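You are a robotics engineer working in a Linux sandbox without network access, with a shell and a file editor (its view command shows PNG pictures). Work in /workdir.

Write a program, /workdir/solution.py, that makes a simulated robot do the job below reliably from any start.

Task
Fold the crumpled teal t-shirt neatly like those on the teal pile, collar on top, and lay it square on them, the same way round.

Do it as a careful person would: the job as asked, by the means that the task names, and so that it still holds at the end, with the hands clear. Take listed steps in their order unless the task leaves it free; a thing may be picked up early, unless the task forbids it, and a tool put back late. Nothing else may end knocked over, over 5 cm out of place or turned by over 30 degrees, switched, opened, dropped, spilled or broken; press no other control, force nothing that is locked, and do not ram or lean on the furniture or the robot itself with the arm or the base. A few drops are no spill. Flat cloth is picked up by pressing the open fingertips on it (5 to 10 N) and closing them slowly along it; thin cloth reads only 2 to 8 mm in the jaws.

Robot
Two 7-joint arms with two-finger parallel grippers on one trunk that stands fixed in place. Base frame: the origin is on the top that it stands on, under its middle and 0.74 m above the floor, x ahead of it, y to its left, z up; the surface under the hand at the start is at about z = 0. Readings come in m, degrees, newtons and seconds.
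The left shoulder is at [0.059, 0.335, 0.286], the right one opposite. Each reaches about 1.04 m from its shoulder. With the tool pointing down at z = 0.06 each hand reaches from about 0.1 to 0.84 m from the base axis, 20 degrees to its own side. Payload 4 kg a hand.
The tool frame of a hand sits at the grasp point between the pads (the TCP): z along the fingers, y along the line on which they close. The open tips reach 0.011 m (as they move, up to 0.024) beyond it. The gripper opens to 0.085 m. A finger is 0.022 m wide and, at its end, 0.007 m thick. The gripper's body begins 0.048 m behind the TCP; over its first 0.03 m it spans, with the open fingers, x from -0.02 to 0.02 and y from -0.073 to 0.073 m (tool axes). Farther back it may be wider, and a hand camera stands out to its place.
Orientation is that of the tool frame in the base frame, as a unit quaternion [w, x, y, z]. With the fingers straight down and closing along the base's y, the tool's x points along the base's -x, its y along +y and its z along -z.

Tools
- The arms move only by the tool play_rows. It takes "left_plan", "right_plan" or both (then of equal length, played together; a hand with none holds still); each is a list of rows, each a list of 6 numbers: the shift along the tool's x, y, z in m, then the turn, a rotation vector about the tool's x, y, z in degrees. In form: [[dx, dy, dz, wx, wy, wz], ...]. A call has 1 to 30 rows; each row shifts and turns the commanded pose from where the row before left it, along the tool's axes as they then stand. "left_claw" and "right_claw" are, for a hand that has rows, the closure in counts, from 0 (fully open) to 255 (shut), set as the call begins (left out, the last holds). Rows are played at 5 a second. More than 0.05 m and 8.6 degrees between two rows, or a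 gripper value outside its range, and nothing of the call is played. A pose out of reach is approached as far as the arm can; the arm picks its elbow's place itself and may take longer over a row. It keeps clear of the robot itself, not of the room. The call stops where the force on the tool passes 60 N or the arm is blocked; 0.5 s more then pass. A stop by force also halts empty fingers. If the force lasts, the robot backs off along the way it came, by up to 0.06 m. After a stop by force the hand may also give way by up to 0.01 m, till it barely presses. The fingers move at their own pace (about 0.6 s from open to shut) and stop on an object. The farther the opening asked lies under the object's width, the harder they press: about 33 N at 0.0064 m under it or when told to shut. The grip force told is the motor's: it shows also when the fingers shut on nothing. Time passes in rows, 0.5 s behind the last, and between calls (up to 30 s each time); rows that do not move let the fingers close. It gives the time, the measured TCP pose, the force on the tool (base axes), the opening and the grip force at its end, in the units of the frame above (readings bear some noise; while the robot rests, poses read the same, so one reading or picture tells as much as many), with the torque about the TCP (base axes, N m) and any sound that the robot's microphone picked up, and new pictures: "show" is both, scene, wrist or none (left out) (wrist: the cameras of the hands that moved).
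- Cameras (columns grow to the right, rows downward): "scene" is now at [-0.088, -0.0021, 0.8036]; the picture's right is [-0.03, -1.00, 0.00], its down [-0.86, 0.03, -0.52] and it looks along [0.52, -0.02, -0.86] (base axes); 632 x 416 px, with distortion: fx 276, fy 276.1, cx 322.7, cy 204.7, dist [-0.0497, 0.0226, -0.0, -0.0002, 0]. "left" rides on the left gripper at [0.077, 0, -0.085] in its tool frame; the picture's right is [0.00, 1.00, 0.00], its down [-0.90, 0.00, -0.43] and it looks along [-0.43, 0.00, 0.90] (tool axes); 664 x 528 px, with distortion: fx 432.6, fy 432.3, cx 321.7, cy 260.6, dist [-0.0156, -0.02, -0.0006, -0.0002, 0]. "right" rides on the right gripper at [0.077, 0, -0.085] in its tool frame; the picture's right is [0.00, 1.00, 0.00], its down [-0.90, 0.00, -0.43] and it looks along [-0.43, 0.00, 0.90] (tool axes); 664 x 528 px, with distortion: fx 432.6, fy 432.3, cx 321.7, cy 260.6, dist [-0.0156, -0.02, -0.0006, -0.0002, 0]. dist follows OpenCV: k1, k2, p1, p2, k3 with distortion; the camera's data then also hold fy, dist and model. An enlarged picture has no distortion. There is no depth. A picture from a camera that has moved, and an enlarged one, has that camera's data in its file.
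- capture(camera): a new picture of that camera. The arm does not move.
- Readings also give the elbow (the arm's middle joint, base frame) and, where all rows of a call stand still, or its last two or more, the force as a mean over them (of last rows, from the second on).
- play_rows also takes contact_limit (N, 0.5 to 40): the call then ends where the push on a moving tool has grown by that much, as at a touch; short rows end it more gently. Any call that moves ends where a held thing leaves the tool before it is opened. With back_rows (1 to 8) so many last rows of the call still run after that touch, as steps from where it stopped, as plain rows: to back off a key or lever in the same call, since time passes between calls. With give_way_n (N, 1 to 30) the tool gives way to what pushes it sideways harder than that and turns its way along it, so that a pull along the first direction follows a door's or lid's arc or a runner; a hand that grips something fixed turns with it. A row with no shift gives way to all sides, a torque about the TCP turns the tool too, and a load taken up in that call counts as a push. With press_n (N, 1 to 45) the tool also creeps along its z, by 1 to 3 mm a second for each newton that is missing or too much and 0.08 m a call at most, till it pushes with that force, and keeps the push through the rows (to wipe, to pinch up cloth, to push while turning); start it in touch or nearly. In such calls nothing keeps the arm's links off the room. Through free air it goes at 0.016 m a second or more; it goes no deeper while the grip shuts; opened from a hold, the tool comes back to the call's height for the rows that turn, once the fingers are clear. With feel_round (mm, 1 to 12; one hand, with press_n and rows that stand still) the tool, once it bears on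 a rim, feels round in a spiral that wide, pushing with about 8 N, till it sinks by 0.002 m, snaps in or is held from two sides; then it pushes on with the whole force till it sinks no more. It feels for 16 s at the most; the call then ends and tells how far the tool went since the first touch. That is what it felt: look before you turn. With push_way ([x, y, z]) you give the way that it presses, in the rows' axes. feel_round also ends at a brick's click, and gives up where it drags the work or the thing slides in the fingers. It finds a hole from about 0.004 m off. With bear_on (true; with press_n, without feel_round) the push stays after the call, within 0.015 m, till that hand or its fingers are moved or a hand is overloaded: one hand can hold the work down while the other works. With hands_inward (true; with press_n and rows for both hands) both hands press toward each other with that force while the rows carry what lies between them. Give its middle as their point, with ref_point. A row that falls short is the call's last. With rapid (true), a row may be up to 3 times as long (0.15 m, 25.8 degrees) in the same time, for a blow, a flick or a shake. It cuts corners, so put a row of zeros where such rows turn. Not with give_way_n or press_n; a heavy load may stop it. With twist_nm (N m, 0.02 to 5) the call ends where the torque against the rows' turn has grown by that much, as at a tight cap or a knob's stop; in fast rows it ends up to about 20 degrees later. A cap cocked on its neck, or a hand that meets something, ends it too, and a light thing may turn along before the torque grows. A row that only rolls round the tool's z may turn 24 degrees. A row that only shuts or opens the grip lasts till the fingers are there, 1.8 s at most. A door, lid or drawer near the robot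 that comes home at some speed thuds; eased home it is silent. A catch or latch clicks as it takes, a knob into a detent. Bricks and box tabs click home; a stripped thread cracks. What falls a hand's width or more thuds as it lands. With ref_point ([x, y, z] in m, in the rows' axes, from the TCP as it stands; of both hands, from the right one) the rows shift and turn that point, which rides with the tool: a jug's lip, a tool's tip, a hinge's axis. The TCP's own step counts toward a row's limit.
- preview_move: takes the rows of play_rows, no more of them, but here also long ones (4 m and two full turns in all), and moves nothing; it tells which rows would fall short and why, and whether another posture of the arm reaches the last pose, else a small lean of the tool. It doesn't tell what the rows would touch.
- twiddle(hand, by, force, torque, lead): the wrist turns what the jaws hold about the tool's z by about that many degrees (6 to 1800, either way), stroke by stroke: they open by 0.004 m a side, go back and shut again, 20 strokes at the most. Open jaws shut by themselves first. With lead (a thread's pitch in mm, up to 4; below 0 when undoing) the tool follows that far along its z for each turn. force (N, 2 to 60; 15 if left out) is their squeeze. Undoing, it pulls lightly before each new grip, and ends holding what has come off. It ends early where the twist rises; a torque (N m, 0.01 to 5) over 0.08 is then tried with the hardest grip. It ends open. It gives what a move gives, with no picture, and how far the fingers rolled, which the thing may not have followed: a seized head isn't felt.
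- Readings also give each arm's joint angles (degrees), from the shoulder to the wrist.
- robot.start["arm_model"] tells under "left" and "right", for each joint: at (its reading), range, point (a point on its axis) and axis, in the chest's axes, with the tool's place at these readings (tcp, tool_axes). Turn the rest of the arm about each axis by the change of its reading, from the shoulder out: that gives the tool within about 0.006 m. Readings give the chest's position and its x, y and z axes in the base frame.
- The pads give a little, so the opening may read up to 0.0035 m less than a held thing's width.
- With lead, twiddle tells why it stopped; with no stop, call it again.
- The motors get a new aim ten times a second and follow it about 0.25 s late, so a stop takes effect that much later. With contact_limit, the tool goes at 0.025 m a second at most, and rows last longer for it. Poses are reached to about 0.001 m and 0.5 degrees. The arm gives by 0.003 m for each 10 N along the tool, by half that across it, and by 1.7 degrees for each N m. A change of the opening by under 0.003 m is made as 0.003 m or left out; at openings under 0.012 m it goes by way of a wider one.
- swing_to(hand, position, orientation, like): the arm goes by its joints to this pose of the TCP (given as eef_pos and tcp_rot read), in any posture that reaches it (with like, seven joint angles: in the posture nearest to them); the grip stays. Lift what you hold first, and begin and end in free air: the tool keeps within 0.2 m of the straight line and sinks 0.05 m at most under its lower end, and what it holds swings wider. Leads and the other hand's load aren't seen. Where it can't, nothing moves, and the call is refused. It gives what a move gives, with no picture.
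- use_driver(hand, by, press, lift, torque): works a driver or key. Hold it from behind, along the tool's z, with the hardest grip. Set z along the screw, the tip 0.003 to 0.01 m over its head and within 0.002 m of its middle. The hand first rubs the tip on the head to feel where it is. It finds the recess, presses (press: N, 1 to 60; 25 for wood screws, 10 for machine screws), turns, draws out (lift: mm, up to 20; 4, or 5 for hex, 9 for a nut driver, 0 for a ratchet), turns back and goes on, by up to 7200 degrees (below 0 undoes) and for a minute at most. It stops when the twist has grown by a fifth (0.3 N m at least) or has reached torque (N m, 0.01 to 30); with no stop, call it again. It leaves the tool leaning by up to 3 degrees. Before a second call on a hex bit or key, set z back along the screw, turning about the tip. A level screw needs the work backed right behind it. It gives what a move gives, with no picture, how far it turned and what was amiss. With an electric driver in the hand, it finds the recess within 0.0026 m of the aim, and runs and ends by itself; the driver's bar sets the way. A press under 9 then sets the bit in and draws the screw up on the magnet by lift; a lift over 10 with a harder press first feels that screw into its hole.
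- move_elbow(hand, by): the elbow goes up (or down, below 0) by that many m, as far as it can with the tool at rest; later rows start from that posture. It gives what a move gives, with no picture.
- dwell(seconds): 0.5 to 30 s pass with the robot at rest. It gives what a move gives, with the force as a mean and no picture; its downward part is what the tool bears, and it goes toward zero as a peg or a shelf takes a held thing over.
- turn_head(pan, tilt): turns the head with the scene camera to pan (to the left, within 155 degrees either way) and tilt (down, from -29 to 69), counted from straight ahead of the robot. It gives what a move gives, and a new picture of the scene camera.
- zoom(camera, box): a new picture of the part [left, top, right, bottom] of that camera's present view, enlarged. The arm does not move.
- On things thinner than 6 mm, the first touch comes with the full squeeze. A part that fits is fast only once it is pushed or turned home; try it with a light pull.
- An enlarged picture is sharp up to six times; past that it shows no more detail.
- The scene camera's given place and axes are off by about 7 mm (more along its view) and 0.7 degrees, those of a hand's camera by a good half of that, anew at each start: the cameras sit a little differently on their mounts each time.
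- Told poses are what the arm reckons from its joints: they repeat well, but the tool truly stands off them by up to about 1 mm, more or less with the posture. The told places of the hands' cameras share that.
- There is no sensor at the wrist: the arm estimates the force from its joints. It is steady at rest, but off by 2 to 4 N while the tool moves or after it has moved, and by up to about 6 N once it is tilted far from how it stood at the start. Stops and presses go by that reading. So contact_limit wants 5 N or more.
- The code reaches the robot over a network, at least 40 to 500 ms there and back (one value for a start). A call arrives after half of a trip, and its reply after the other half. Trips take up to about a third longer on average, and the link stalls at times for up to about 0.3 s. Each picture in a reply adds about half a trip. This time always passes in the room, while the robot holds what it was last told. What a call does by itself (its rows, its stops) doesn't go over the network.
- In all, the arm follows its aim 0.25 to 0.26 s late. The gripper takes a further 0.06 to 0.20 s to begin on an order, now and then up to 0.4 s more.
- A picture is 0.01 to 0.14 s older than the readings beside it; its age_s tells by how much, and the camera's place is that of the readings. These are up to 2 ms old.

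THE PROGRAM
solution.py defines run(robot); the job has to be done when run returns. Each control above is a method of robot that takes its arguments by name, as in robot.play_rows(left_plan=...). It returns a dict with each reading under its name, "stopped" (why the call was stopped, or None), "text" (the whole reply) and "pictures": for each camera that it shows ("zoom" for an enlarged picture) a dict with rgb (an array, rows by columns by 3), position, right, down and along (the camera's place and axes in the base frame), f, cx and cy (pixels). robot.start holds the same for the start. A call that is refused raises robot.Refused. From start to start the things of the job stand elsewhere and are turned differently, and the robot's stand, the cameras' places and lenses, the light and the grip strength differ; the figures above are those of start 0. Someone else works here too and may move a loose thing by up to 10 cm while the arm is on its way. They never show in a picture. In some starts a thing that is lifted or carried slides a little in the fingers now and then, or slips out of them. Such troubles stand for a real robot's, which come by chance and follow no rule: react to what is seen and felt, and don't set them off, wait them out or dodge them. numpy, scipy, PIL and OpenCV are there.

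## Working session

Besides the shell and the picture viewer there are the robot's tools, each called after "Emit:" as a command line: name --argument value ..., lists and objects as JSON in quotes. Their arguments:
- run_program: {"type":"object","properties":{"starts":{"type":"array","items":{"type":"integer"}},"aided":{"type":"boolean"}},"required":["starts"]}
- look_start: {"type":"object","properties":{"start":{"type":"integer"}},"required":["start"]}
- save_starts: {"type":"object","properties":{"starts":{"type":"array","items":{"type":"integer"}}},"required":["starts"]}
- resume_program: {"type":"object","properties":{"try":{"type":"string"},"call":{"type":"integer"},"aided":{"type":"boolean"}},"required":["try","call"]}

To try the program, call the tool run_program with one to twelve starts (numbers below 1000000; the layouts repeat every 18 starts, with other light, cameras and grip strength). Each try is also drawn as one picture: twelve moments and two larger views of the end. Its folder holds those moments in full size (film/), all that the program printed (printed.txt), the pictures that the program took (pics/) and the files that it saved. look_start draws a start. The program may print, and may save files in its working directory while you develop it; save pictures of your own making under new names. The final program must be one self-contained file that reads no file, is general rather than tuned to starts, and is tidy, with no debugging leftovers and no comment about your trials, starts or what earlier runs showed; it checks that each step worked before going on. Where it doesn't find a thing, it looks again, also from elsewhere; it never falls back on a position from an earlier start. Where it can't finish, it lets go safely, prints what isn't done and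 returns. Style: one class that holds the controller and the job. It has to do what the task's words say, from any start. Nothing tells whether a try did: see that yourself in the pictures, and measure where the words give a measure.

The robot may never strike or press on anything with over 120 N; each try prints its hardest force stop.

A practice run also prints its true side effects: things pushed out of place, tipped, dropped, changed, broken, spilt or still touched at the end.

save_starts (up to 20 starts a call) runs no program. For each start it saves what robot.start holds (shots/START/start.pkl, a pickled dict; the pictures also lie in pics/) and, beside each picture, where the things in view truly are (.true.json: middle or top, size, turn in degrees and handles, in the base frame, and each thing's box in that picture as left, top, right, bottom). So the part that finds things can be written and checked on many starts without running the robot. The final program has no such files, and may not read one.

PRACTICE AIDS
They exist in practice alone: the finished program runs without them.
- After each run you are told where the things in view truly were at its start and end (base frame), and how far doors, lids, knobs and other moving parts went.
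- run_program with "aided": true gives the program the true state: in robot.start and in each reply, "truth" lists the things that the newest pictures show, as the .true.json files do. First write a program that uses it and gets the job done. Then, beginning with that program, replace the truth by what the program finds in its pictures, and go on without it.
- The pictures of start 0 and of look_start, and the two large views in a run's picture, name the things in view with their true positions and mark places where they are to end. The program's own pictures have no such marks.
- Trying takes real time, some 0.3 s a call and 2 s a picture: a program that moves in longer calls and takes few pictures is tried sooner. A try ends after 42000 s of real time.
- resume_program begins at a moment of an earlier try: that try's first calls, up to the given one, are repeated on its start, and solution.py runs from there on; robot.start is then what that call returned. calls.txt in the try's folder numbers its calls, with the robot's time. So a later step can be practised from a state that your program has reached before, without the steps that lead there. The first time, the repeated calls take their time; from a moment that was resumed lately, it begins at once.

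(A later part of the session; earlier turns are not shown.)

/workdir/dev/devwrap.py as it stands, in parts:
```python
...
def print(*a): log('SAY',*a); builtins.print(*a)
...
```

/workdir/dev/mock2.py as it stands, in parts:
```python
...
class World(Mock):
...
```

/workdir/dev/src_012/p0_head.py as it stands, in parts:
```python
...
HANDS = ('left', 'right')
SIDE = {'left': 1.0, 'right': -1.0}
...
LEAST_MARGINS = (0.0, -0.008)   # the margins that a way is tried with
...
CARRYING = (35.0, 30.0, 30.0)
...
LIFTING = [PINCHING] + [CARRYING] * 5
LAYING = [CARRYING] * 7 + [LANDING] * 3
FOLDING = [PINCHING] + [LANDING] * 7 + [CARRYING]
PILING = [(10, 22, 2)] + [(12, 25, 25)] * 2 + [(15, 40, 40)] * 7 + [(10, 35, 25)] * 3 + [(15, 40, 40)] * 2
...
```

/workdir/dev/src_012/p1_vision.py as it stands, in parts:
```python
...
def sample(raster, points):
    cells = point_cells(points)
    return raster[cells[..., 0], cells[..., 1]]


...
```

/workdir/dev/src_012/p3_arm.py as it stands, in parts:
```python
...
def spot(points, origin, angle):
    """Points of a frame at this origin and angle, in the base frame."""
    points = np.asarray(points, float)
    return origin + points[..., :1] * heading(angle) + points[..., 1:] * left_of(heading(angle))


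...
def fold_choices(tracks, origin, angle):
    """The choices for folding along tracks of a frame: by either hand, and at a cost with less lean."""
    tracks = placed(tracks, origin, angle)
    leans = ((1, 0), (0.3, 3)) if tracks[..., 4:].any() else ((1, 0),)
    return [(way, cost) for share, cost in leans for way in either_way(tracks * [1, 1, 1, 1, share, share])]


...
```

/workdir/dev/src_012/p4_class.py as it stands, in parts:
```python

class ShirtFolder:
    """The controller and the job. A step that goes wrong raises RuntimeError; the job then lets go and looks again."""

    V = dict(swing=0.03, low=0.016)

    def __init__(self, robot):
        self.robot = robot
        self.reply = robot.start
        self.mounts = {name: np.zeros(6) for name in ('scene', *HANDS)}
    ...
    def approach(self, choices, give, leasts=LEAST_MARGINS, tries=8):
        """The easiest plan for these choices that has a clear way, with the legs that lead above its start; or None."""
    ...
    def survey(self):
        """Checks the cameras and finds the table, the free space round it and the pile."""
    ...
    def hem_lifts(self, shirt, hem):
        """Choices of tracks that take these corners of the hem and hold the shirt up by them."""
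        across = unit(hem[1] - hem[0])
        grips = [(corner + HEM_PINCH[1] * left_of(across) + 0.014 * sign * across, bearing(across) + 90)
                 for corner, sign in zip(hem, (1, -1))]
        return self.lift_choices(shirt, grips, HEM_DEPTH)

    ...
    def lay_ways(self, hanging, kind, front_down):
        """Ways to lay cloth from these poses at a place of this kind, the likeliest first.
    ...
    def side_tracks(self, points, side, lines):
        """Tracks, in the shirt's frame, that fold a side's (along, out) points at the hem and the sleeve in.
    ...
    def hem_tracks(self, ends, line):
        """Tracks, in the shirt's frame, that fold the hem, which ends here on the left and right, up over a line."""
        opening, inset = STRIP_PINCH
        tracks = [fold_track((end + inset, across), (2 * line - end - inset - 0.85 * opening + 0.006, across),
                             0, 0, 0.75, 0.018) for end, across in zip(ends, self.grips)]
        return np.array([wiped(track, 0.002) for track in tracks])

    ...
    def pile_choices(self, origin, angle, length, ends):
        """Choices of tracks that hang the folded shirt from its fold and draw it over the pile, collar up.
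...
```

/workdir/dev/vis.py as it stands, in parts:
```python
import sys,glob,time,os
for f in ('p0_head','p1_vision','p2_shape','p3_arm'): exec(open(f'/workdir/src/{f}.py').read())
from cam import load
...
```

```bash
cd /workdir/dev; awk '/== spread_by_hem/{n++} n>=1' ../runs/012_start609/log.txt | grep -E 'not clear|no plan|^==|front_faces|FRAME|o=0.00[0-9]* r:.*o=0.00' | sed -e 's/ e\[[^]]*\] j\[[^]]*\]//g' -e 's/  */ /g' | cut -c1-250 | head -120; cat t_pin.py
```

```text
== spread_by_hem
 not clear 0.0 r.joint=-0.024@22/75[ 0.26 -0.4 0. 103.18 -3.42 14.61]
 not clear 0.0 r.trunk=-0.001@67/73[ 0.11 -0.21 0.03 78. 19.2 -23.42] r.joint=-0.024@22/73[ 0.26 -0.4 0. 103.18 -3.42 14.61]
 not clear -0.008 r.joint=-0.024@22/75[ 0.26 -0.4 0. 103.18 -3.42 14.61]
 not clear -0.008 r.trunk=-0.001@67/73[ 0.11 -0.21 0.03 78. 19.2 -23.42] r.joint=-0.024@22/73[ 0.26 -0.4 0. 103.18 -3.42 14.61]
 not clear 0.0 gap=-0.020@67/77[ 0.21 -0.27 0.11 -15. 0.18 0.68][ 0.46 -0.34 0.11 -15. 5.15 19.22]
 not clear 0.0 r.joint=-0.116@71/80[ 0.44 -0.42 0.01 173. 16.19 4.82] gap=-0.016@78/80[ 0.18 -0.37 0.08 -22.5 -9.18 -8.26][ 0.43 -0.43 0.08 136.5 0.45 8.33]
 not clear 0.0 gap=-0.007@86/101[ 0.23 -0.18 0.21 -195. 1.94 7.24][ 0.48 -0.25 0.21 -15. 1.94 7.24]
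 not clear 0.0 r.trunk=-0.067@69/77[ 0.17 -0.29 0.05 87. 19.7 -43.78] r.joint=-0.024@22/77[ 0.26 -0.4 0. 103.18 -3.42 14.61] gap=-0.002@71/77[ 0.17 -0.03 0.07 78.71 -4.38 1.3 ][ 0.17 -0.29 0.07 87.86 10.07 -34.7 ]
 not clear 0.0 r.joint=-0.082@92/101[ 0.44 -0.42 0.01 165. 12.63 0.76] gap=-0.001@84/101[ 0.23 -0.18 0.21 -195. 1.94 7.24][ 0.48 -0.25 0.21 165. 1.94 7.24]
 not clear 0.0 l.pile=-0.000@65/72[ 0.21 0.03 0.03 -115. 8.83 -7.97] r.joint=-0.024@22/72[ 0.26 -0.4 0. 103.18 -3.42 14.61]
 not clear 0.0 r.joint=-0.024@22/76[ 0.26 -0.4 0. 103.18 -3.42 14.61]
 not clear 0.0 r.trunk=-0.072@70/79[ 0.18 -0.29 0.03 87. 22.78 -42.44] r.joint=-0.024@22/79[ 0.26 -0.4 0. 103.18 -3.42 14.61] gap=-0.009@67/79[ 0.2 -0.03 0.03 -75.71 8.2 -7.88][ 0.2 -0.29 0.03 87.86 14.04 -30.1 ]
 not clear 0.0 r.trunk=-0.001@66/72[ 0.06 -0.19 0.01 57. 20.02 -15.02] r.joint=-0.024@22/72[ 0.26 -0.4 0. 103.18 -3.42 14.61]
 not clear 0.0 l.miss=-0.005@75/78[ 0.27 -0.01 0.07 -135. 14.14 -14.14] r.joint=-0.024@22/78[ 0.26 -0.4 0. 103.18 -3.42 14.61]
 not clear -0.008 gap=-0.020@67/77[ 0.21 -0.27 0.11 -15. 0.18 0.68][ 0.46 -0.34 0.11 -15. 5.15 19.22]
 not clear -0.008 r.joint=-0.116@71/80[ 0.44 -0.42 0.01 173. 16.19 4.82] gap=-0.016@78/80[ 0.18 -0.37 0.08 -22.5 -9.18 -8.26][ 0.43 -0.43 0.08 136.5 0.45 8.33]
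 front_faces_robot False
 not clear 0.0 r.space=-0.042@14/44[ 0.28 -0.52 0.45 -37. 36.46 25.12] gap=-0.020@37/44[ 0.41 -0.03 0.01 -184. -16.35 1.28][ 0.59 -0.21 0.01 -37. -17.68 -17.68]
 not clear -0.008 r.space=-0.042@14/44[ 0.28 -0.52 0.45 -37. 36.46 25.12] gap=-0.020@37/44[ 0.41 -0.03 0.01 -184. -16.35 1.28][ 0.59 -0.21 0.01 -37. -17.68 -17.68]
 not clear 0.0 gap=-0.007@25/39[ 0.23 -0.18 0.21 -151. 1.94 7.24][ 0.48 -0.25 0.21 -7. 1.94 7.24]
 FRAME o=[ 0.31 -0.402] a=75.8 L=0.420 W=0.317 neck=-0.004 res=3.7 left=[157. 158. 160. 199. 134.] right=[158. 159. 160. 200. 166.] out=[54, 44] drop=[23. 13.]
== spread_by_hem
 not clear 0.0 r.joint=-0.000@89/94[ 0.1 -0.21 0.04 86.25 22.67 -20.68]
 not clear 0.0 l.pile=-0.002@86/96[ 0.2 0.04 0.03 69. 4.33 2.11] r.joint=-0.001@91/96[ 0.1 -0.21 0.05 90. 27.15 -18.47]
== let_go
== draw_out
== take_far_tip
 front_faces_robot True
== spread_by_hem
 not clear 0.0 r.trunk=-0.001@60/82[0.22 0.02 0.42 0. 0. 0. ] r.joint=-0.000@58/82[0.22 0.04 0.45 0. 3. 4. ]
 not clear 0.0 r.trunk=-0.022@64/83[ 0.19 -0.17 0.34 30. -4.39 -16.39] r.space=-0.014@60/83[ 0.13 -0.07 0.42 33. 2.72 -4.19] r.joint=-0.028@58/83[ 0.12 -0.05 0.45 30. 0. 0. ]
 front_faces_robot True
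 FRAME o=[ 0.303 -0.396] a=73.6 L=0.409 W=0.291 neck=0.028 res=7.4 left=[149. 146. 157. 166. 120.] right=[152. 146. 141. 204. 116.] out=[38, 59] drop=[32. 9.]
== spread_by_hem
 not clear 0.0 l.pile=-0.002@78/90[ 0.21 0.04 0.03 -97. 11.59 -5.63] r.trunk=-0.018@79/90[ 0.11 -0.22 0.01 72. 11.03 -27.44] r.space=-0.084@84/90[ 0.1 -0.22 0.05 96. 25.72 -21.39]
 not clear -0.008 l.pile=-0.002@78/90[ 0.21 0.04 0.03 -97. 11.59 -5.63] r.trunk=-0.018@79/90[ 0.11 -0.22 0.01 72. 11.03 -27.44] r.space=-0.084@84/90[ 0.1 -0.22 0.05 96. 25.72 -21.39]
 front_faces_robot True
 FRAME o=[ 0.306 -0.412] a=73.6 L=0.436 W=0.300 neck=0.008 res=5.9 left=[144. 152. 154. 201. 172.] right=[147. 151. 150. 194. 166.] out=[46, 46] drop=[25. 13.]
== spread_by_hem
 not clear 0.0 r.trunk=-0.035@83/94[ 0.12 -0.21 0.01 75. 9.24 -27.32] r.space=-0.042@88/94[ 0.1 -0.21 0.05 94. 27.98 -18.23] r.joint=-0.000@87/94[ 0.1 -0.21 0.04 90.2 24.23 -20.05]
 not clear -0.008 r.trunk=-0.035@83/94[ 0.12 -0.21 0.01 75. 9.24 -27.32] r.space=-0.042@88/94[ 0.1 -0.21 0.05 94. 27.98 -18.23] r.joint=-0.000@87/94[ 0.1 -0.21 0.04 90.2 24.23 -20.05]
 front_faces_robot True
 FRAME o=[ 0.306 -0.394] a=75.2 L=0.412 W=0.293 neck=0.018 res=9.5 left=[146. 146. 141. 192. 127.] right=[145. 147. 143. 177. 128.] out=[44, 35] drop=[27. 17.]
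== draw_out
 not clear 0.0 r.joint=-0.011@53/54[ 0.34 -0.47 0.02 54.14 0. 0. ]
== take_far_tip
 front_faces_robot False
== spread_by_hem
 not clear 0.0 l.pile=-0.001@68/80[ 0.2 0.04 0.03 -91. 7.05 -8.83]
 not clear 0.0 l.pile=-0.000@61/71[ 0.2 0.04 0.03 69. 4.33 2.11]
 front_faces_robot True
 not clear 0.0 l.pile=-0.001@27/40[ 0.2 0.04 0.03 -96. 8.38 -9.33]
import re,glob,sys,numpy as np,collections
D=collections.defaultdict(list)
for run in sys.argv[1:]:
  for d in sorted(glob.glob(f'/workdir/runs/{run}_start*')):
    step=''; first=True
    for ln in open(d+'/log.txt'):
        if ln.startswith('== '): step=ln[3:].split()[0]; first=True
        H=re.findall(r'[lr]: \[(.*?)\] \[(.*?)\] F\[(.*?)\] o=(\S+)',ln)
        if first and ' n=1 ' in ln and H and all(float(h[3])<0.015 for h in H):
            first=False
            for h in H: D[step].append((round(float(h[3])*1000,1),int(np.hypot(*np.array(h[1].split(),float)[1:])),int(float(h[2].split()[2]))))
for k,v in D.items(): print(k,len(v),' '.join(f'{o}/{l}°/{f}N' for o,l,f in sorted(v)))
```

```bash
cd /workdir/dev; cat > hs.py <<'E'
"""harness: a surveyed ShirtFolder in the mock world"""
import os,sys,time,numpy as np,pickle
from mock2 import World
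def surveyed(st,seed=0,patch=None):
    d=f'/tmp/h_start{st+18*seed}'; os.makedirs(d,exist_ok=True); os.chdir(d); open('log.txt','w')
    ns={}; src=''.join(open(f'/workdir/src/{f}.py').read() for f in 'p0_head p1_vision p2_shape p3_arm p4_class'.split())
    exec(compile(src,'src','exec'),ns); m=World(ns,st,seed); s=ns['ShirtFolder'](m)
    if patch: patch(ns,s)
    s.survey(); return ns,m,s
E
cat > h1.py <<'E'
from hs import *
st=int(sys.argv[1]); angles=eval(sys.argv[2])
def patch(ns,s): s.folding_cost=lambda *a:0
ns,m,s=surveyed(st,0,patch); globals().update({k:v for k,v in ns.items() if not k.startswith('__')})
sides={side:[(-0.02,0.162),(0.315,0.24)] for side in(1,-1)}
L=LEAST_MARGINS[:1]
def c(p): return f'{p.cost:4.0f}' if p else '   -'
for pl in sorted(s.places['flat'],key=lambda p:p.angle):
  if pl.angle not in angles: continue
  for d in ([0,0],[.03,0],[-.03,0],[0,.03],[0,-.03]):
    o,a=pl.origin+d,pl.angle; line=.425-s.pile.length
    fp=np.array([[-0.015, 0.16], [0.12, 0.16], [0.23, 0.2], [0.3, 0.235], [0.38, 0.14],[0.41, 0.05]]); fp=np.vstack([fp,fp*[1,-1]])
    room=sample(s.room,spot(fp,o,a)).min()
    R=[s.approach(fold_choices(t,o,a),FOLDING,L) for t in [s.hem_tracks([-.03,-.03],line)]+[s.side_tracks(p,q,[s.width/2]*2) for q,p in sides.items()]]
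    R.append(s.approach(s.pile_choices(spot([line,0],o,a),a,s.pile.length,[0,0]),PILING,L))
    lifts=s.hem_lifts(None,spot([[-0.02,0.16],[-0.02,-0.16]],o,a)); lay=[]
    R+=[s.approach(lifts[k:k+1],LIFTING,L) for k in(0,1)]
    for side in(1,-1):
        hang={h:np.r_[s.hub+[0,SIDE[h]*.13],.465,90,0,0] for h in HANDS}
        keep=s.places['flat']; s.places['flat']=[SimpleNamespace(origin=o,angle=a,cost=0)]; w=[w for w in s.lay_ways(hang,'flat',side) if w.cost==0][0]; s.places['flat']=keep
        R.append(s.approach([({h:np.vstack([hang[h],w.tracks[h]]) for h in HANDS},0)],[CARRYING]+LAYING,L))
    print(f'{a:5d} {o.round(2)} quick={pl.cost:.0f} room={room:.3f} hem,L,R,pile,gripA,gripB,lay+,lay-:',*map(c,R),flush=True)
E
export OMP_NUM_THREADS=1 OPENBLAS_NUM_THREADS=1; (python3 h1.py 15 'range(-90,121,15)' > /tmp/h15.txt 2>&1 &  python3 h1.py 13 'range(-180,180,15)' > /tmp/h13.txt 2>&1; wait); cat /tmp/h15.txt; echo; cat /tmp/h13.txt
```

```text
  -90 [ 0.36 -0.04] quick=24 room=-0.029 hem,L,R,pile,gripA,gripB,lay+,lay-:    3    2    -    -    4    2    -    -
  -90 [ 0.39 -0.04] quick=24 room=-0.059 hem,L,R,pile,gripA,gripB,lay+,lay-:    3    1    5    -    4    3    -    -
  -90 [ 0.33 -0.04] quick=24 room=-0.023 hem,L,R,pile,gripA,gripB,lay+,lay-:    3    2    -    -    4    2    -    -
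  -90 [ 0.36 -0.01] quick=24 room=-0.029 hem,L,R,pile,gripA,gripB,lay+,lay-:    3    3    -    5    -    -    -    -
  -90 [ 0.36 -0.07] quick=24 room=-0.029 hem,L,R,pile,gripA,gripB,lay+,lay-:    3    2    5    -    4    2    -    -
  -75 [ 0.28 -0.07] quick=21 room=-0.011 hem,L,R,pile,gripA,gripB,lay+,lay-:    5    1    5    2    5    3    -    -
  -75 [ 0.31 -0.07] quick=21 room=-0.041 hem,L,R,pile,gripA,gripB,lay+,lay-:    3    1    1    2    4    3    -    -
  -75 [ 0.25 -0.07] quick=21 room=-0.007 hem,L,R,pile,gripA,gripB,lay+,lay-:    -    2    2    4    4    3    5    -
  -75 [ 0.28 -0.04] quick=21 room=-0.011 hem,L,R,pile,gripA,gripB,lay+,lay-:    2    2    2    3    -    -    5    -
  -75 [ 0.28 -0.1 ] quick=21 room=-0.011 hem,L,R,pile,gripA,gripB,lay+,lay-:    4    1    1    5    5    2    -    -
  -60 [ 0.21 -0.1 ] quick=22 room=0.005 hem,L,R,pile,gripA,gripB,lay+,lay-:    4    1    1    2    5    3    3    -
  -60 [ 0.24 -0.1 ] quick=22 room=-0.027 hem,L,R,pile,gripA,gripB,lay+,lay-:    3    1    1    1    5    3    4    -
  -60 [ 0.18 -0.1 ] quick=22 room=0.005 hem,L,R,pile,gripA,gripB,lay+,lay-:    -    1    1    2    5    3    3    -
  -60 [ 0.21 -0.07] quick=22 room=0.005 hem,L,R,pile,gripA,gripB,lay+,lay-:    5    -    1    1    -    -    4    -
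  -60 [ 0.21 -0.13] quick=22 room=0.005 hem,L,R,pile,gripA,gripB,lay+,lay-:    -    1    1    2    5    3    4    -
  -45 [ 0.18 -0.12] quick=23 room=0.017 hem,L,R,pile,gripA,gripB,lay+,lay-:    -    2    1    1    5    4    3    -
  -45 [ 0.2  -0.12] quick=23 room=-0.015 hem,L,R,pile,gripA,gripB,lay+,lay-:    -    2    1    1    -    5    3    -
  -45 [ 0.15 -0.12] quick=23 room=-0.003 hem,L,R,pile,gripA,gripB,lay+,lay-:    5    2    1    1    -    4    4    -
  -45 [ 0.18 -0.09] quick=23 room=0.005 hem,L,R,pile,gripA,gripB,lay+,lay-:    4    -    1    1    -    -    -    -
  -45 [ 0.18 -0.15] quick=23 room=0.015 hem,L,R,pile,gripA,gripB,lay+,lay-:    -    0    2    1    6    5    -    -
  -30 [ 0.12 -0.07] quick=22 room=0.018 hem,L,R,pile,gripA,gripB,lay+,lay-:    -    2    1    1    -    -    -    -
  -30 [ 0.16 -0.07] quick=22 room=-0.013 hem,L,R,pile,gripA,gripB,lay+,lay-:    4    -    1    1    -    -    -    -
  -30 [ 0.1  -0.07] quick=22 room=0.023 hem,L,R,pile,gripA,gripB,lay+,lay-:    5    1    2    1    5    -    3    -
  -30 [ 0.12 -0.04] quick=22 room=0.002 hem,L,R,pile,gripA,gripB,lay+,lay-:    4    2    0    1    -    -    -    -
  -30 [ 0.12 -0.1 ] quick=22 room=0.018 hem,L,R,pile,gripA,gripB,lay+,lay-:    -    2    1    1    -    7    -    -
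  -15 [ 0.15 -0.09] quick=17 room=-0.011 hem,L,R,pile,gripA,gripB,lay+,lay-:    -    1    3    1    -    -    -    -
  -15 [ 0.18 -0.09] quick=17 room=-0.021 hem,L,R,pile,gripA,gripB,lay+,lay-:    5    -    1    1    -    -    -    -
  -15 [ 0.12 -0.09] quick=17 room=-0.011 hem,L,R,pile,gripA,gripB,lay+,lay-:    -    1    3    1    5    -    4    -
  -15 [ 0.15 -0.06] quick=17 room=-0.036 hem,L,R,pile,gripA,gripB,lay+,lay-:    -    1    0    1    -    -    -    -
  -15 [ 0.15 -0.12] quick=17 room=0.011 hem,L,R,pile,gripA,gripB,lay+,lay-:    -    0    -    1    -    -    -    -
    0 [ 0.19 -0.15] quick=20 room=-0.029 hem,L,R,pile,gripA,gripB,lay+,lay-:    -    0    1    1    -    -    -    -
    0 [ 0.22 -0.15] quick=20 room=-0.059 hem,L,R,pile,gripA,gripB,lay+,lay-:    5    1    1    1    3    -    4    -
    0 [ 0.16 -0.15] quick=20 room=-0.017 hem,L,R,pile,gripA,gripB,lay+,lay-:    -    2    1    1    -    -    -    -
    0 [ 0.19 -0.12] quick=20 room=-0.044 hem,L,R,pile,gripA,gripB,lay+,lay-:    -    0    1    1    5    -    -    -
    0 [ 0.19 -0.18] quick=20 room=-0.029 hem,L,R,pile,gripA,gripB,lay+,lay-:    -    0    2    1    -    -    -    -
   75 [ 0.29 -0.44] quick=18 room=-0.024 hem,L,R,pile,gripA,gripB,lay+,lay-:    -    4    1    2    7    -    3    -
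   75 [ 0.32 -0.44] quick=18 room=-0.054 hem,L,R,pile,gripA,gripB,lay+,lay-:    -    4    1    2   11    -    3    -
   75 [ 0.26 -0.44] quick=18 room=0.007 hem,L,R,pile,gripA,gripB,lay+,lay-:    -    5    1    2    -    -    3    -
   75 [ 0.29 -0.41] quick=18 room=-0.024 hem,L,R,pile,gripA,gripB,lay+,lay-:    -    6    1    2    4    -    3    -
   75 [ 0.29 -0.47] quick=18 room=-0.024 hem,L,R,pile,gripA,gripB,lay+,lay-:    -    3    1    2    -    -    4    -
   90 [ 0.35 -0.4 ] quick=13 room=-0.017 hem,L,R,pile,gripA,gripB,lay+,lay-:    -    2    0    2    -   19    -    5
   90 [ 0.38 -0.4 ] quick=13 room=-0.046 hem,L,R,pile,gripA,gripB,lay+,lay-:    -    1    0    2    -    -    -    -
   90 [ 0.32 -0.4 ] quick=13 room=0.015 hem,L,R,pile,gripA,gripB,lay+,lay-:    -    3    0    2    -   11    -    5
   90 [ 0.35 -0.37] quick=13 room=-0.017 hem,L,R,pile,gripA,gripB,lay+,lay-:    -    2    0    2    -    7    -    4
   90 [ 0.35 -0.43] quick=13 room=-0.017 hem,L,R,pile,gripA,gripB,lay+,lay-:    -    1    0    2    -    -    -    -
  105 [ 0.39 -0.4 ] quick=11 room=0.024 hem,L,R,pile,gripA,gripB,lay+,lay-:    -    1    0    -    -    -    -    -
  105 [ 0.42 -0.4 ] quick=11 room=-0.007 hem,L,R,pile,gripA,gripB,lay+,lay-:    -    0    0    -    -    -    -    5
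  105 [ 0.36 -0.4 ] quick=11 room=0.026 hem,L,R,pile,gripA,gripB,lay+,lay-:    -    1    0    -    -   11    -    -
  105 [ 0.39 -0.37] quick=11 room=-0.006 hem,L,R,pile,gripA,gripB,lay+,lay-:    -    1    0    4    -   12    -    4
  105 [ 0.39 -0.43] quick=11 room=0.024 hem,L,R,pile,gripA,gripB,lay+,lay-:    -    1    0    -    -    -    -    -
  120 [ 0.45 -0.37] quick=19 room=-0.027 hem,L,R,pile,gripA,gripB,lay+,lay-:    -    2    0    -    -    -    -    -
  120 [ 0.48 -0.37] quick=19 room=-0.057 hem,L,R,pile,gripA,gripB,lay+,lay-:    -    1    0    -    -    -    -    -
  120 [ 0.42 -0.37] quick=19 room=0.005 hem,L,R,pile,gripA,gripB,lay+,lay-:    -    2    1    -    -    -    -    -
  120 [ 0.45 -0.34] quick=19 room=-0.027 hem,L,R,pile,gripA,gripB,lay+,lay-:    -    1    2    -    -    7    -    -
  120 [ 0.45 -0.4 ] quick=19 room=-0.027 hem,L,R,pile,gripA,gripB,lay+,lay-:    -    2    0    -    -    -    -    -

 -165 [0.48 0.09] quick=21 room=-0.047 hem,L,R,pile,gripA,gripB,lay+,lay-:    -    0    2    -    -    1    -    -
 -165 [0.5  0.09] quick=21 room=-0.068 hem,L,R,pile,gripA,gripB,lay+,lay-:    3    0    2    -    -    -    -    -
 -165 [0.45 0.09] quick=21 room=-0.026 hem,L,R,pile,gripA,gripB,lay+,lay-:    -    1    3    -    -    1    -    -
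 -165 [0.48 0.12] quick=21 room=-0.026 hem,L,R,pile,gripA,gripB,lay+,lay-:    3    0    -    -    -    -    -    -
 -165 [0.48 0.06] quick=21 room=-0.068 hem,L,R,pile,gripA,gripB,lay+,lay-:    -    0    0    -    -    1    -    -
 -150 [0.46 0.15] quick=17 room=-0.006 hem,L,R,pile,gripA,gripB,lay+,lay-:    -    0    0    -    -    2    -    -
 -150 [0.49 0.15] quick=17 room=-0.028 hem,L,R,pile,gripA,gripB,lay+,lay-:    3    0    2    -    -    -    -    -
 -150 [0.43 0.15] quick=17 room=-0.026 hem,L,R,pile,gripA,gripB,lay+,lay-:    -    0    1    -    -    2    -    -
 -150 [0.46 0.18] quick=17 room=0.007 hem,L,R,pile,gripA,gripB,lay+,lay-:    -    0    3    -    -    -    -    -
 -150 [0.46 0.12] quick=17 room=-0.028 hem,L,R,pile,gripA,gripB,lay+,lay-:    -    0    0    -    -    1    -    -
 -135 [0.44 0.23] quick=15 room=-0.014 hem,L,R,pile,gripA,gripB,lay+,lay-:    -    0    0    -    -    2    -    3
 -135 [0.47 0.23] quick=15 room=-0.034 hem,L,R,pile,gripA,gripB,lay+,lay-:    2    1    2    -    -    -    -    4
 -135 [0.41 0.23] quick=15 room=0.010 hem,L,R,pile,gripA,gripB,lay+,lay-:    -    0    0    -    -    2    -    -
 -135 [0.44 0.26] quick=15 room=0.008 hem,L,R,pile,gripA,gripB,lay+,lay-:    4    1    2    -    -    2    -    4
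 -135 [0.44 0.2 ] quick=15 room=-0.034 hem,L,R,pile,gripA,gripB,lay+,lay-:    2    0    0    -    -    2    -    4
  -90 [0.29 0.46] quick=23 room=-0.025 hem,L,R,pile,gripA,gripB,lay+,lay-:    -    2    2    3    -    -    -    -
  -90 [0.32 0.46] quick=23 room=-0.046 hem,L,R,pile,gripA,gripB,lay+,lay-:    -    2    1    3    -    -    -    -
  -90 [0.26 0.46] quick=23 room=-0.020 hem,L,R,pile,gripA,gripB,lay+,lay-:    -    1    3    3    -    -    -    8
  -90 [0.29 0.49] quick=23 room=-0.042 hem,L,R,pile,gripA,gripB,lay+,lay-:    -    1    3    -    -    -    -    -
  -90 [0.29 0.43] quick=23 room=-0.003 hem,L,R,pile,gripA,gripB,lay+,lay-:    -    2    2    2    -    -    -    -
  -75 [0.21 0.21] quick=14 room=-0.025 hem,L,R,pile,gripA,gripB,lay+,lay-:    1    2    4    1    2    -    -    -
  -75 [0.24 0.21] quick=14 room=-0.047 hem,L,R,pile,gripA,gripB,lay+,lay-:    1    1    3    1    2    -    -    -
  -75 [0.18 0.21] quick=14 room=-0.005 hem,L,R,pile,gripA,gripB,lay+,lay-:    2    2    -    1    2    -    -    -
  -75 [0.21 0.24] quick=14 room=-0.004 hem,L,R,pile,gripA,gripB,lay+,lay-:    3    1    8    1    4    -    -    -
  -75 [0.21 0.18] quick=14 room=-0.048 hem,L,R,pile,gripA,gripB,lay+,lay-:    1    1    3    1    2    -    -    -
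  -60 [0.21 0.24] quick=10 room=-0.019 hem,L,R,pile,gripA,gripB,lay+,lay-:    1    2    2    1    2    -    3    -
  -60 [0.24 0.24] quick=10 room=-0.040 hem,L,R,pile,gripA,gripB,lay+,lay-:    1    2    2    1    2    -    3    -
  -60 [0.18 0.24] quick=10 room=0.003 hem,L,R,pile,gripA,gripB,lay+,lay-:    2    2    3    1    2    -    3    -
  -60 [0.21 0.27] quick=10 room=0.003 hem,L,R,pile,gripA,gripB,lay+,lay-:    3    2    3    1    2    -    3    -
  -60 [0.21 0.21] quick=10 room=-0.040 hem,L,R,pile,gripA,gripB,lay+,lay-:    1    1    2    1    2    -    3    -
  -45 [0.2  0.23] quick=12 room=-0.020 hem,L,R,pile,gripA,gripB,lay+,lay-:    1    2    1    1    2    -    3    -
  -45 [0.23 0.23] quick=12 room=-0.041 hem,L,R,pile,gripA,gripB,lay+,lay-:    1    4    1    1    2    -    3    -
  -45 [0.17 0.23] quick=12 room=0.003 hem,L,R,pile,gripA,gripB,lay+,lay-:    2    3    2    1    3    -    3    -
  -45 [0.2  0.26] quick=12 room=-0.002 hem,L,R,pile,gripA,gripB,lay+,lay-:    1    7    2    1    2    -    3    -
  -45 [0.2 0.2] quick=12 room=-0.040 hem,L,R,pile,gripA,gripB,lay+,lay-:    2    1    1    1    2    -    3    -
   30 [0.16 0.03] quick=16 room=-0.029 hem,L,R,pile,gripA,gripB,lay+,lay-:    -    0    0    2    3    5    3    -
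   30 [0.19 0.03] quick=16 room=-0.050 hem,L,R,pile,gripA,gripB,lay+,lay-:    -    1    0    2    2    7    3    -
   30 [0.13 0.03] quick=16 room=-0.007 hem,L,R,pile,gripA,gripB,lay+,lay-:    -    0    0    2    3    4    3    -
   30 [0.16 0.06] quick=16 room=-0.029 hem,L,R,pile,gripA,gripB,lay+,lay-:    -    0    0    2    3    6    -    -
   30 [ 0.16 -0.  ] quick=16 room=-0.050 hem,L,R,pile,gripA,gripB,lay+,lay-:    -    0    0    2    3    4    3    -
   45 [ 0.2  -0.01] quick=22 room=-0.014 hem,L,R,pile,gripA,gripB,lay+,lay-:    -    1    0    2    3    4    3    -
   45 [ 0.23 -0.01] quick=22 room=-0.034 hem,L,R,pile,gripA,gripB,lay+,lay-:    -    0    0    2    2    4    3    -
   45 [ 0.17 -0.01] quick=22 room=0.010 hem,L,R,pile,gripA,gripB,lay+,lay-:    -    1    1    2    -    5    -    -
   45 [0.2  0.02] quick=22 room=-0.031 hem,L,R,pile,gripA,gripB,lay+,lay-:    -    0    0    2    3    4    3    -
   45 [ 0.2  -0.04] quick=22 room=-0.034 hem,L,R,pile,gripA,gripB,lay+,lay-:    -    1    0    2    -    -    -    -
   60 [ 0.25 -0.07] quick=19 room=-0.015 hem,L,R,pile,gripA,gripB,lay+,lay-:    -    3    1    2    2    3    3    -
   60 [ 0.28 -0.07] quick=19 room=-0.037 hem,L,R,pile,gripA,gripB,lay+,lay-:    -    1    1    2    2    3    3    -
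   60 [ 0.22 -0.07] quick=19 room=-0.006 hem,L,R,pile,gripA,gripB,lay+,lay-:    -    -    1    2    3    4    3    -
   60 [ 0.25 -0.04] quick=19 room=-0.019 hem,L,R,pile,gripA,gripB,lay+,lay-:    -    2    1    2    2    3    3    -
   60 [ 0.25 -0.1 ] quick=19 room=-0.036 hem,L,R,pile,gripA,gripB,lay+,lay-:    -    -    1    2    2    3    3    -
   75 [ 0.22 -0.16] quick=12 room=-0.048 hem,L,R,pile,gripA,gripB,lay+,lay-:    1    2    1    4    2    -    -    -
   75 [ 0.26 -0.16] quick=12 room=-0.068 hem,L,R,pile,gripA,gripB,lay+,lay-:    1    2    1    4    2    9    -    -
   75 [ 0.2  -0.16] quick=12 room=-0.026 hem,L,R,pile,gripA,gripB,lay+,lay-:    2    3    2    4    2    -    -    -
   75 [ 0.22 -0.13] quick=12 room=-0.026 hem,L,R,pile,gripA,gripB,lay+,lay-:    1    3    2    4    2    9    -    -
   75 [ 0.22 -0.19] quick=12 room=-0.068 hem,L,R,pile,gripA,gripB,lay+,lay-:    1    3    1    3    2    -    -    -
   90 [ 0.28 -0.14] quick=12 room=-0.042 hem,L,R,pile,gripA,gripB,lay+,lay-:    2    3    1    4    2    3    -    -
   90 [ 0.31 -0.14] quick=12 room=-0.064 hem,L,R,pile,gripA,gripB,lay+,lay-:    2    2    1    4    2    3    -    -
   90 [ 0.25 -0.14] quick=12 room=-0.022 hem,L,R,pile,gripA,gripB,lay+,lay-:    4    -    1    4    2    3    -    5
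   90 [ 0.28 -0.11] quick=12 room=-0.022 hem,L,R,pile,gripA,gripB,lay+,lay-:    4    2    2    4    3    3    -    -
   90 [ 0.28 -0.17] quick=12 room=-0.065 hem,L,R,pile,gripA,gripB,lay+,lay-:    2    3    1    4    2    3    -    -
  105 [ 0.31 -0.11] quick=18 room=-0.020 hem,L,R,pile,gripA,gripB,lay+,lay-:    3    3    2    -    3    2    -    -
  105 [ 0.34 -0.11] quick=18 room=-0.042 hem,L,R,pile,gripA,gripB,lay+,lay-:    2    2    2    4    3    2    -    3
  105 [ 0.28 -0.11] quick=18 room=0.002 hem,L,R,pile,gripA,gripB,lay+,lay-:    -    -    1    4    3    2    -    -
  105 [ 0.31 -0.08] quick=18 room=0.002 hem,L,R,pile,gripA,gripB,lay+,lay-:    4    3    5    4    3    2    -    -
  105 [ 0.31 -0.14] quick=18 room=-0.041 hem,L,R,pile,gripA,gripB,lay+,lay-:    1    -    1    4    3    2    -    -
  135 [0.45 0.05] quick=20 room=-0.021 hem,L,R,pile,gripA,gripB,lay+,lay-:    -    0    4    -    -    2    -    -
  135 [0.48 0.05] quick=20 room=-0.042 hem,L,R,pile,gripA,gripB,lay+,lay-:    4    0    5    -    -    2    -    4
  135 [0.42 0.05] quick=20 room=-0.019 hem,L,R,pile,gripA,gripB,lay+,lay-:    -    1    4    -    -    2    -    -
  135 [0.45 0.08] quick=20 room=-0.020 hem,L,R,pile,gripA,gripB,lay+,lay-:    -    1    6    -    -    2    -    -
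  135 [0.45 0.02] quick=20 room=0.002 hem,L,R,pile,gripA,gripB,lay+,lay-:    -    1    1    -    -    2    -    -
  150 [0.51 0.04] quick=15 room=-0.020 hem,L,R,pile,gripA,gripB,lay+,lay-:    2    0    2    -    -    2    -    -
  150 [0.54 0.04] quick=15 room=-0.041 hem,L,R,pile,gripA,gripB,lay+,lay-:    2    0    3    -    -    1    -    -
  150 [0.48 0.04] quick=15 room=0.002 hem,L,R,pile,gripA,gripB,lay+,lay-:    3    1    2    -    -    1    -    -
  150 [0.51 0.07] quick=15 room=-0.013 hem,L,R,pile,gripA,gripB,lay+,lay-:    2    0    -    -    -    -    -    -
  150 [0.51 0.01] quick=15 room=-0.041 hem,L,R,pile,gripA,gripB,lay+,lay-:    2    0    1    -    -    1    -    -
  165 [0.56 0.08] quick=24 room=-0.065 hem,L,R,pile,gripA,gripB,lay+,lay-:    2    0    -    -    -    -    -    -
  165 [0.59 0.08] quick=24 room=-0.086 hem,L,R,pile,gripA,gripB,lay+,lay-:    2    0    -    -    -    -    -    -
  165 [0.53 0.08] quick=24 room=-0.044 hem,L,R,pile,gripA,gripB,lay+,lay-:    3    0    -    -    -    -    -    -
  165 [0.56 0.11] quick=24 room=-0.044 hem,L,R,pile,gripA,gripB,lay+,lay-:    3    0    -    -    -    -    -    -
  165 [0.56 0.05] quick=24 room=-0.086 hem,L,R,pile,gripA,gripB,lay+,lay-:    2    0    3    -    -    2    -    -
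```

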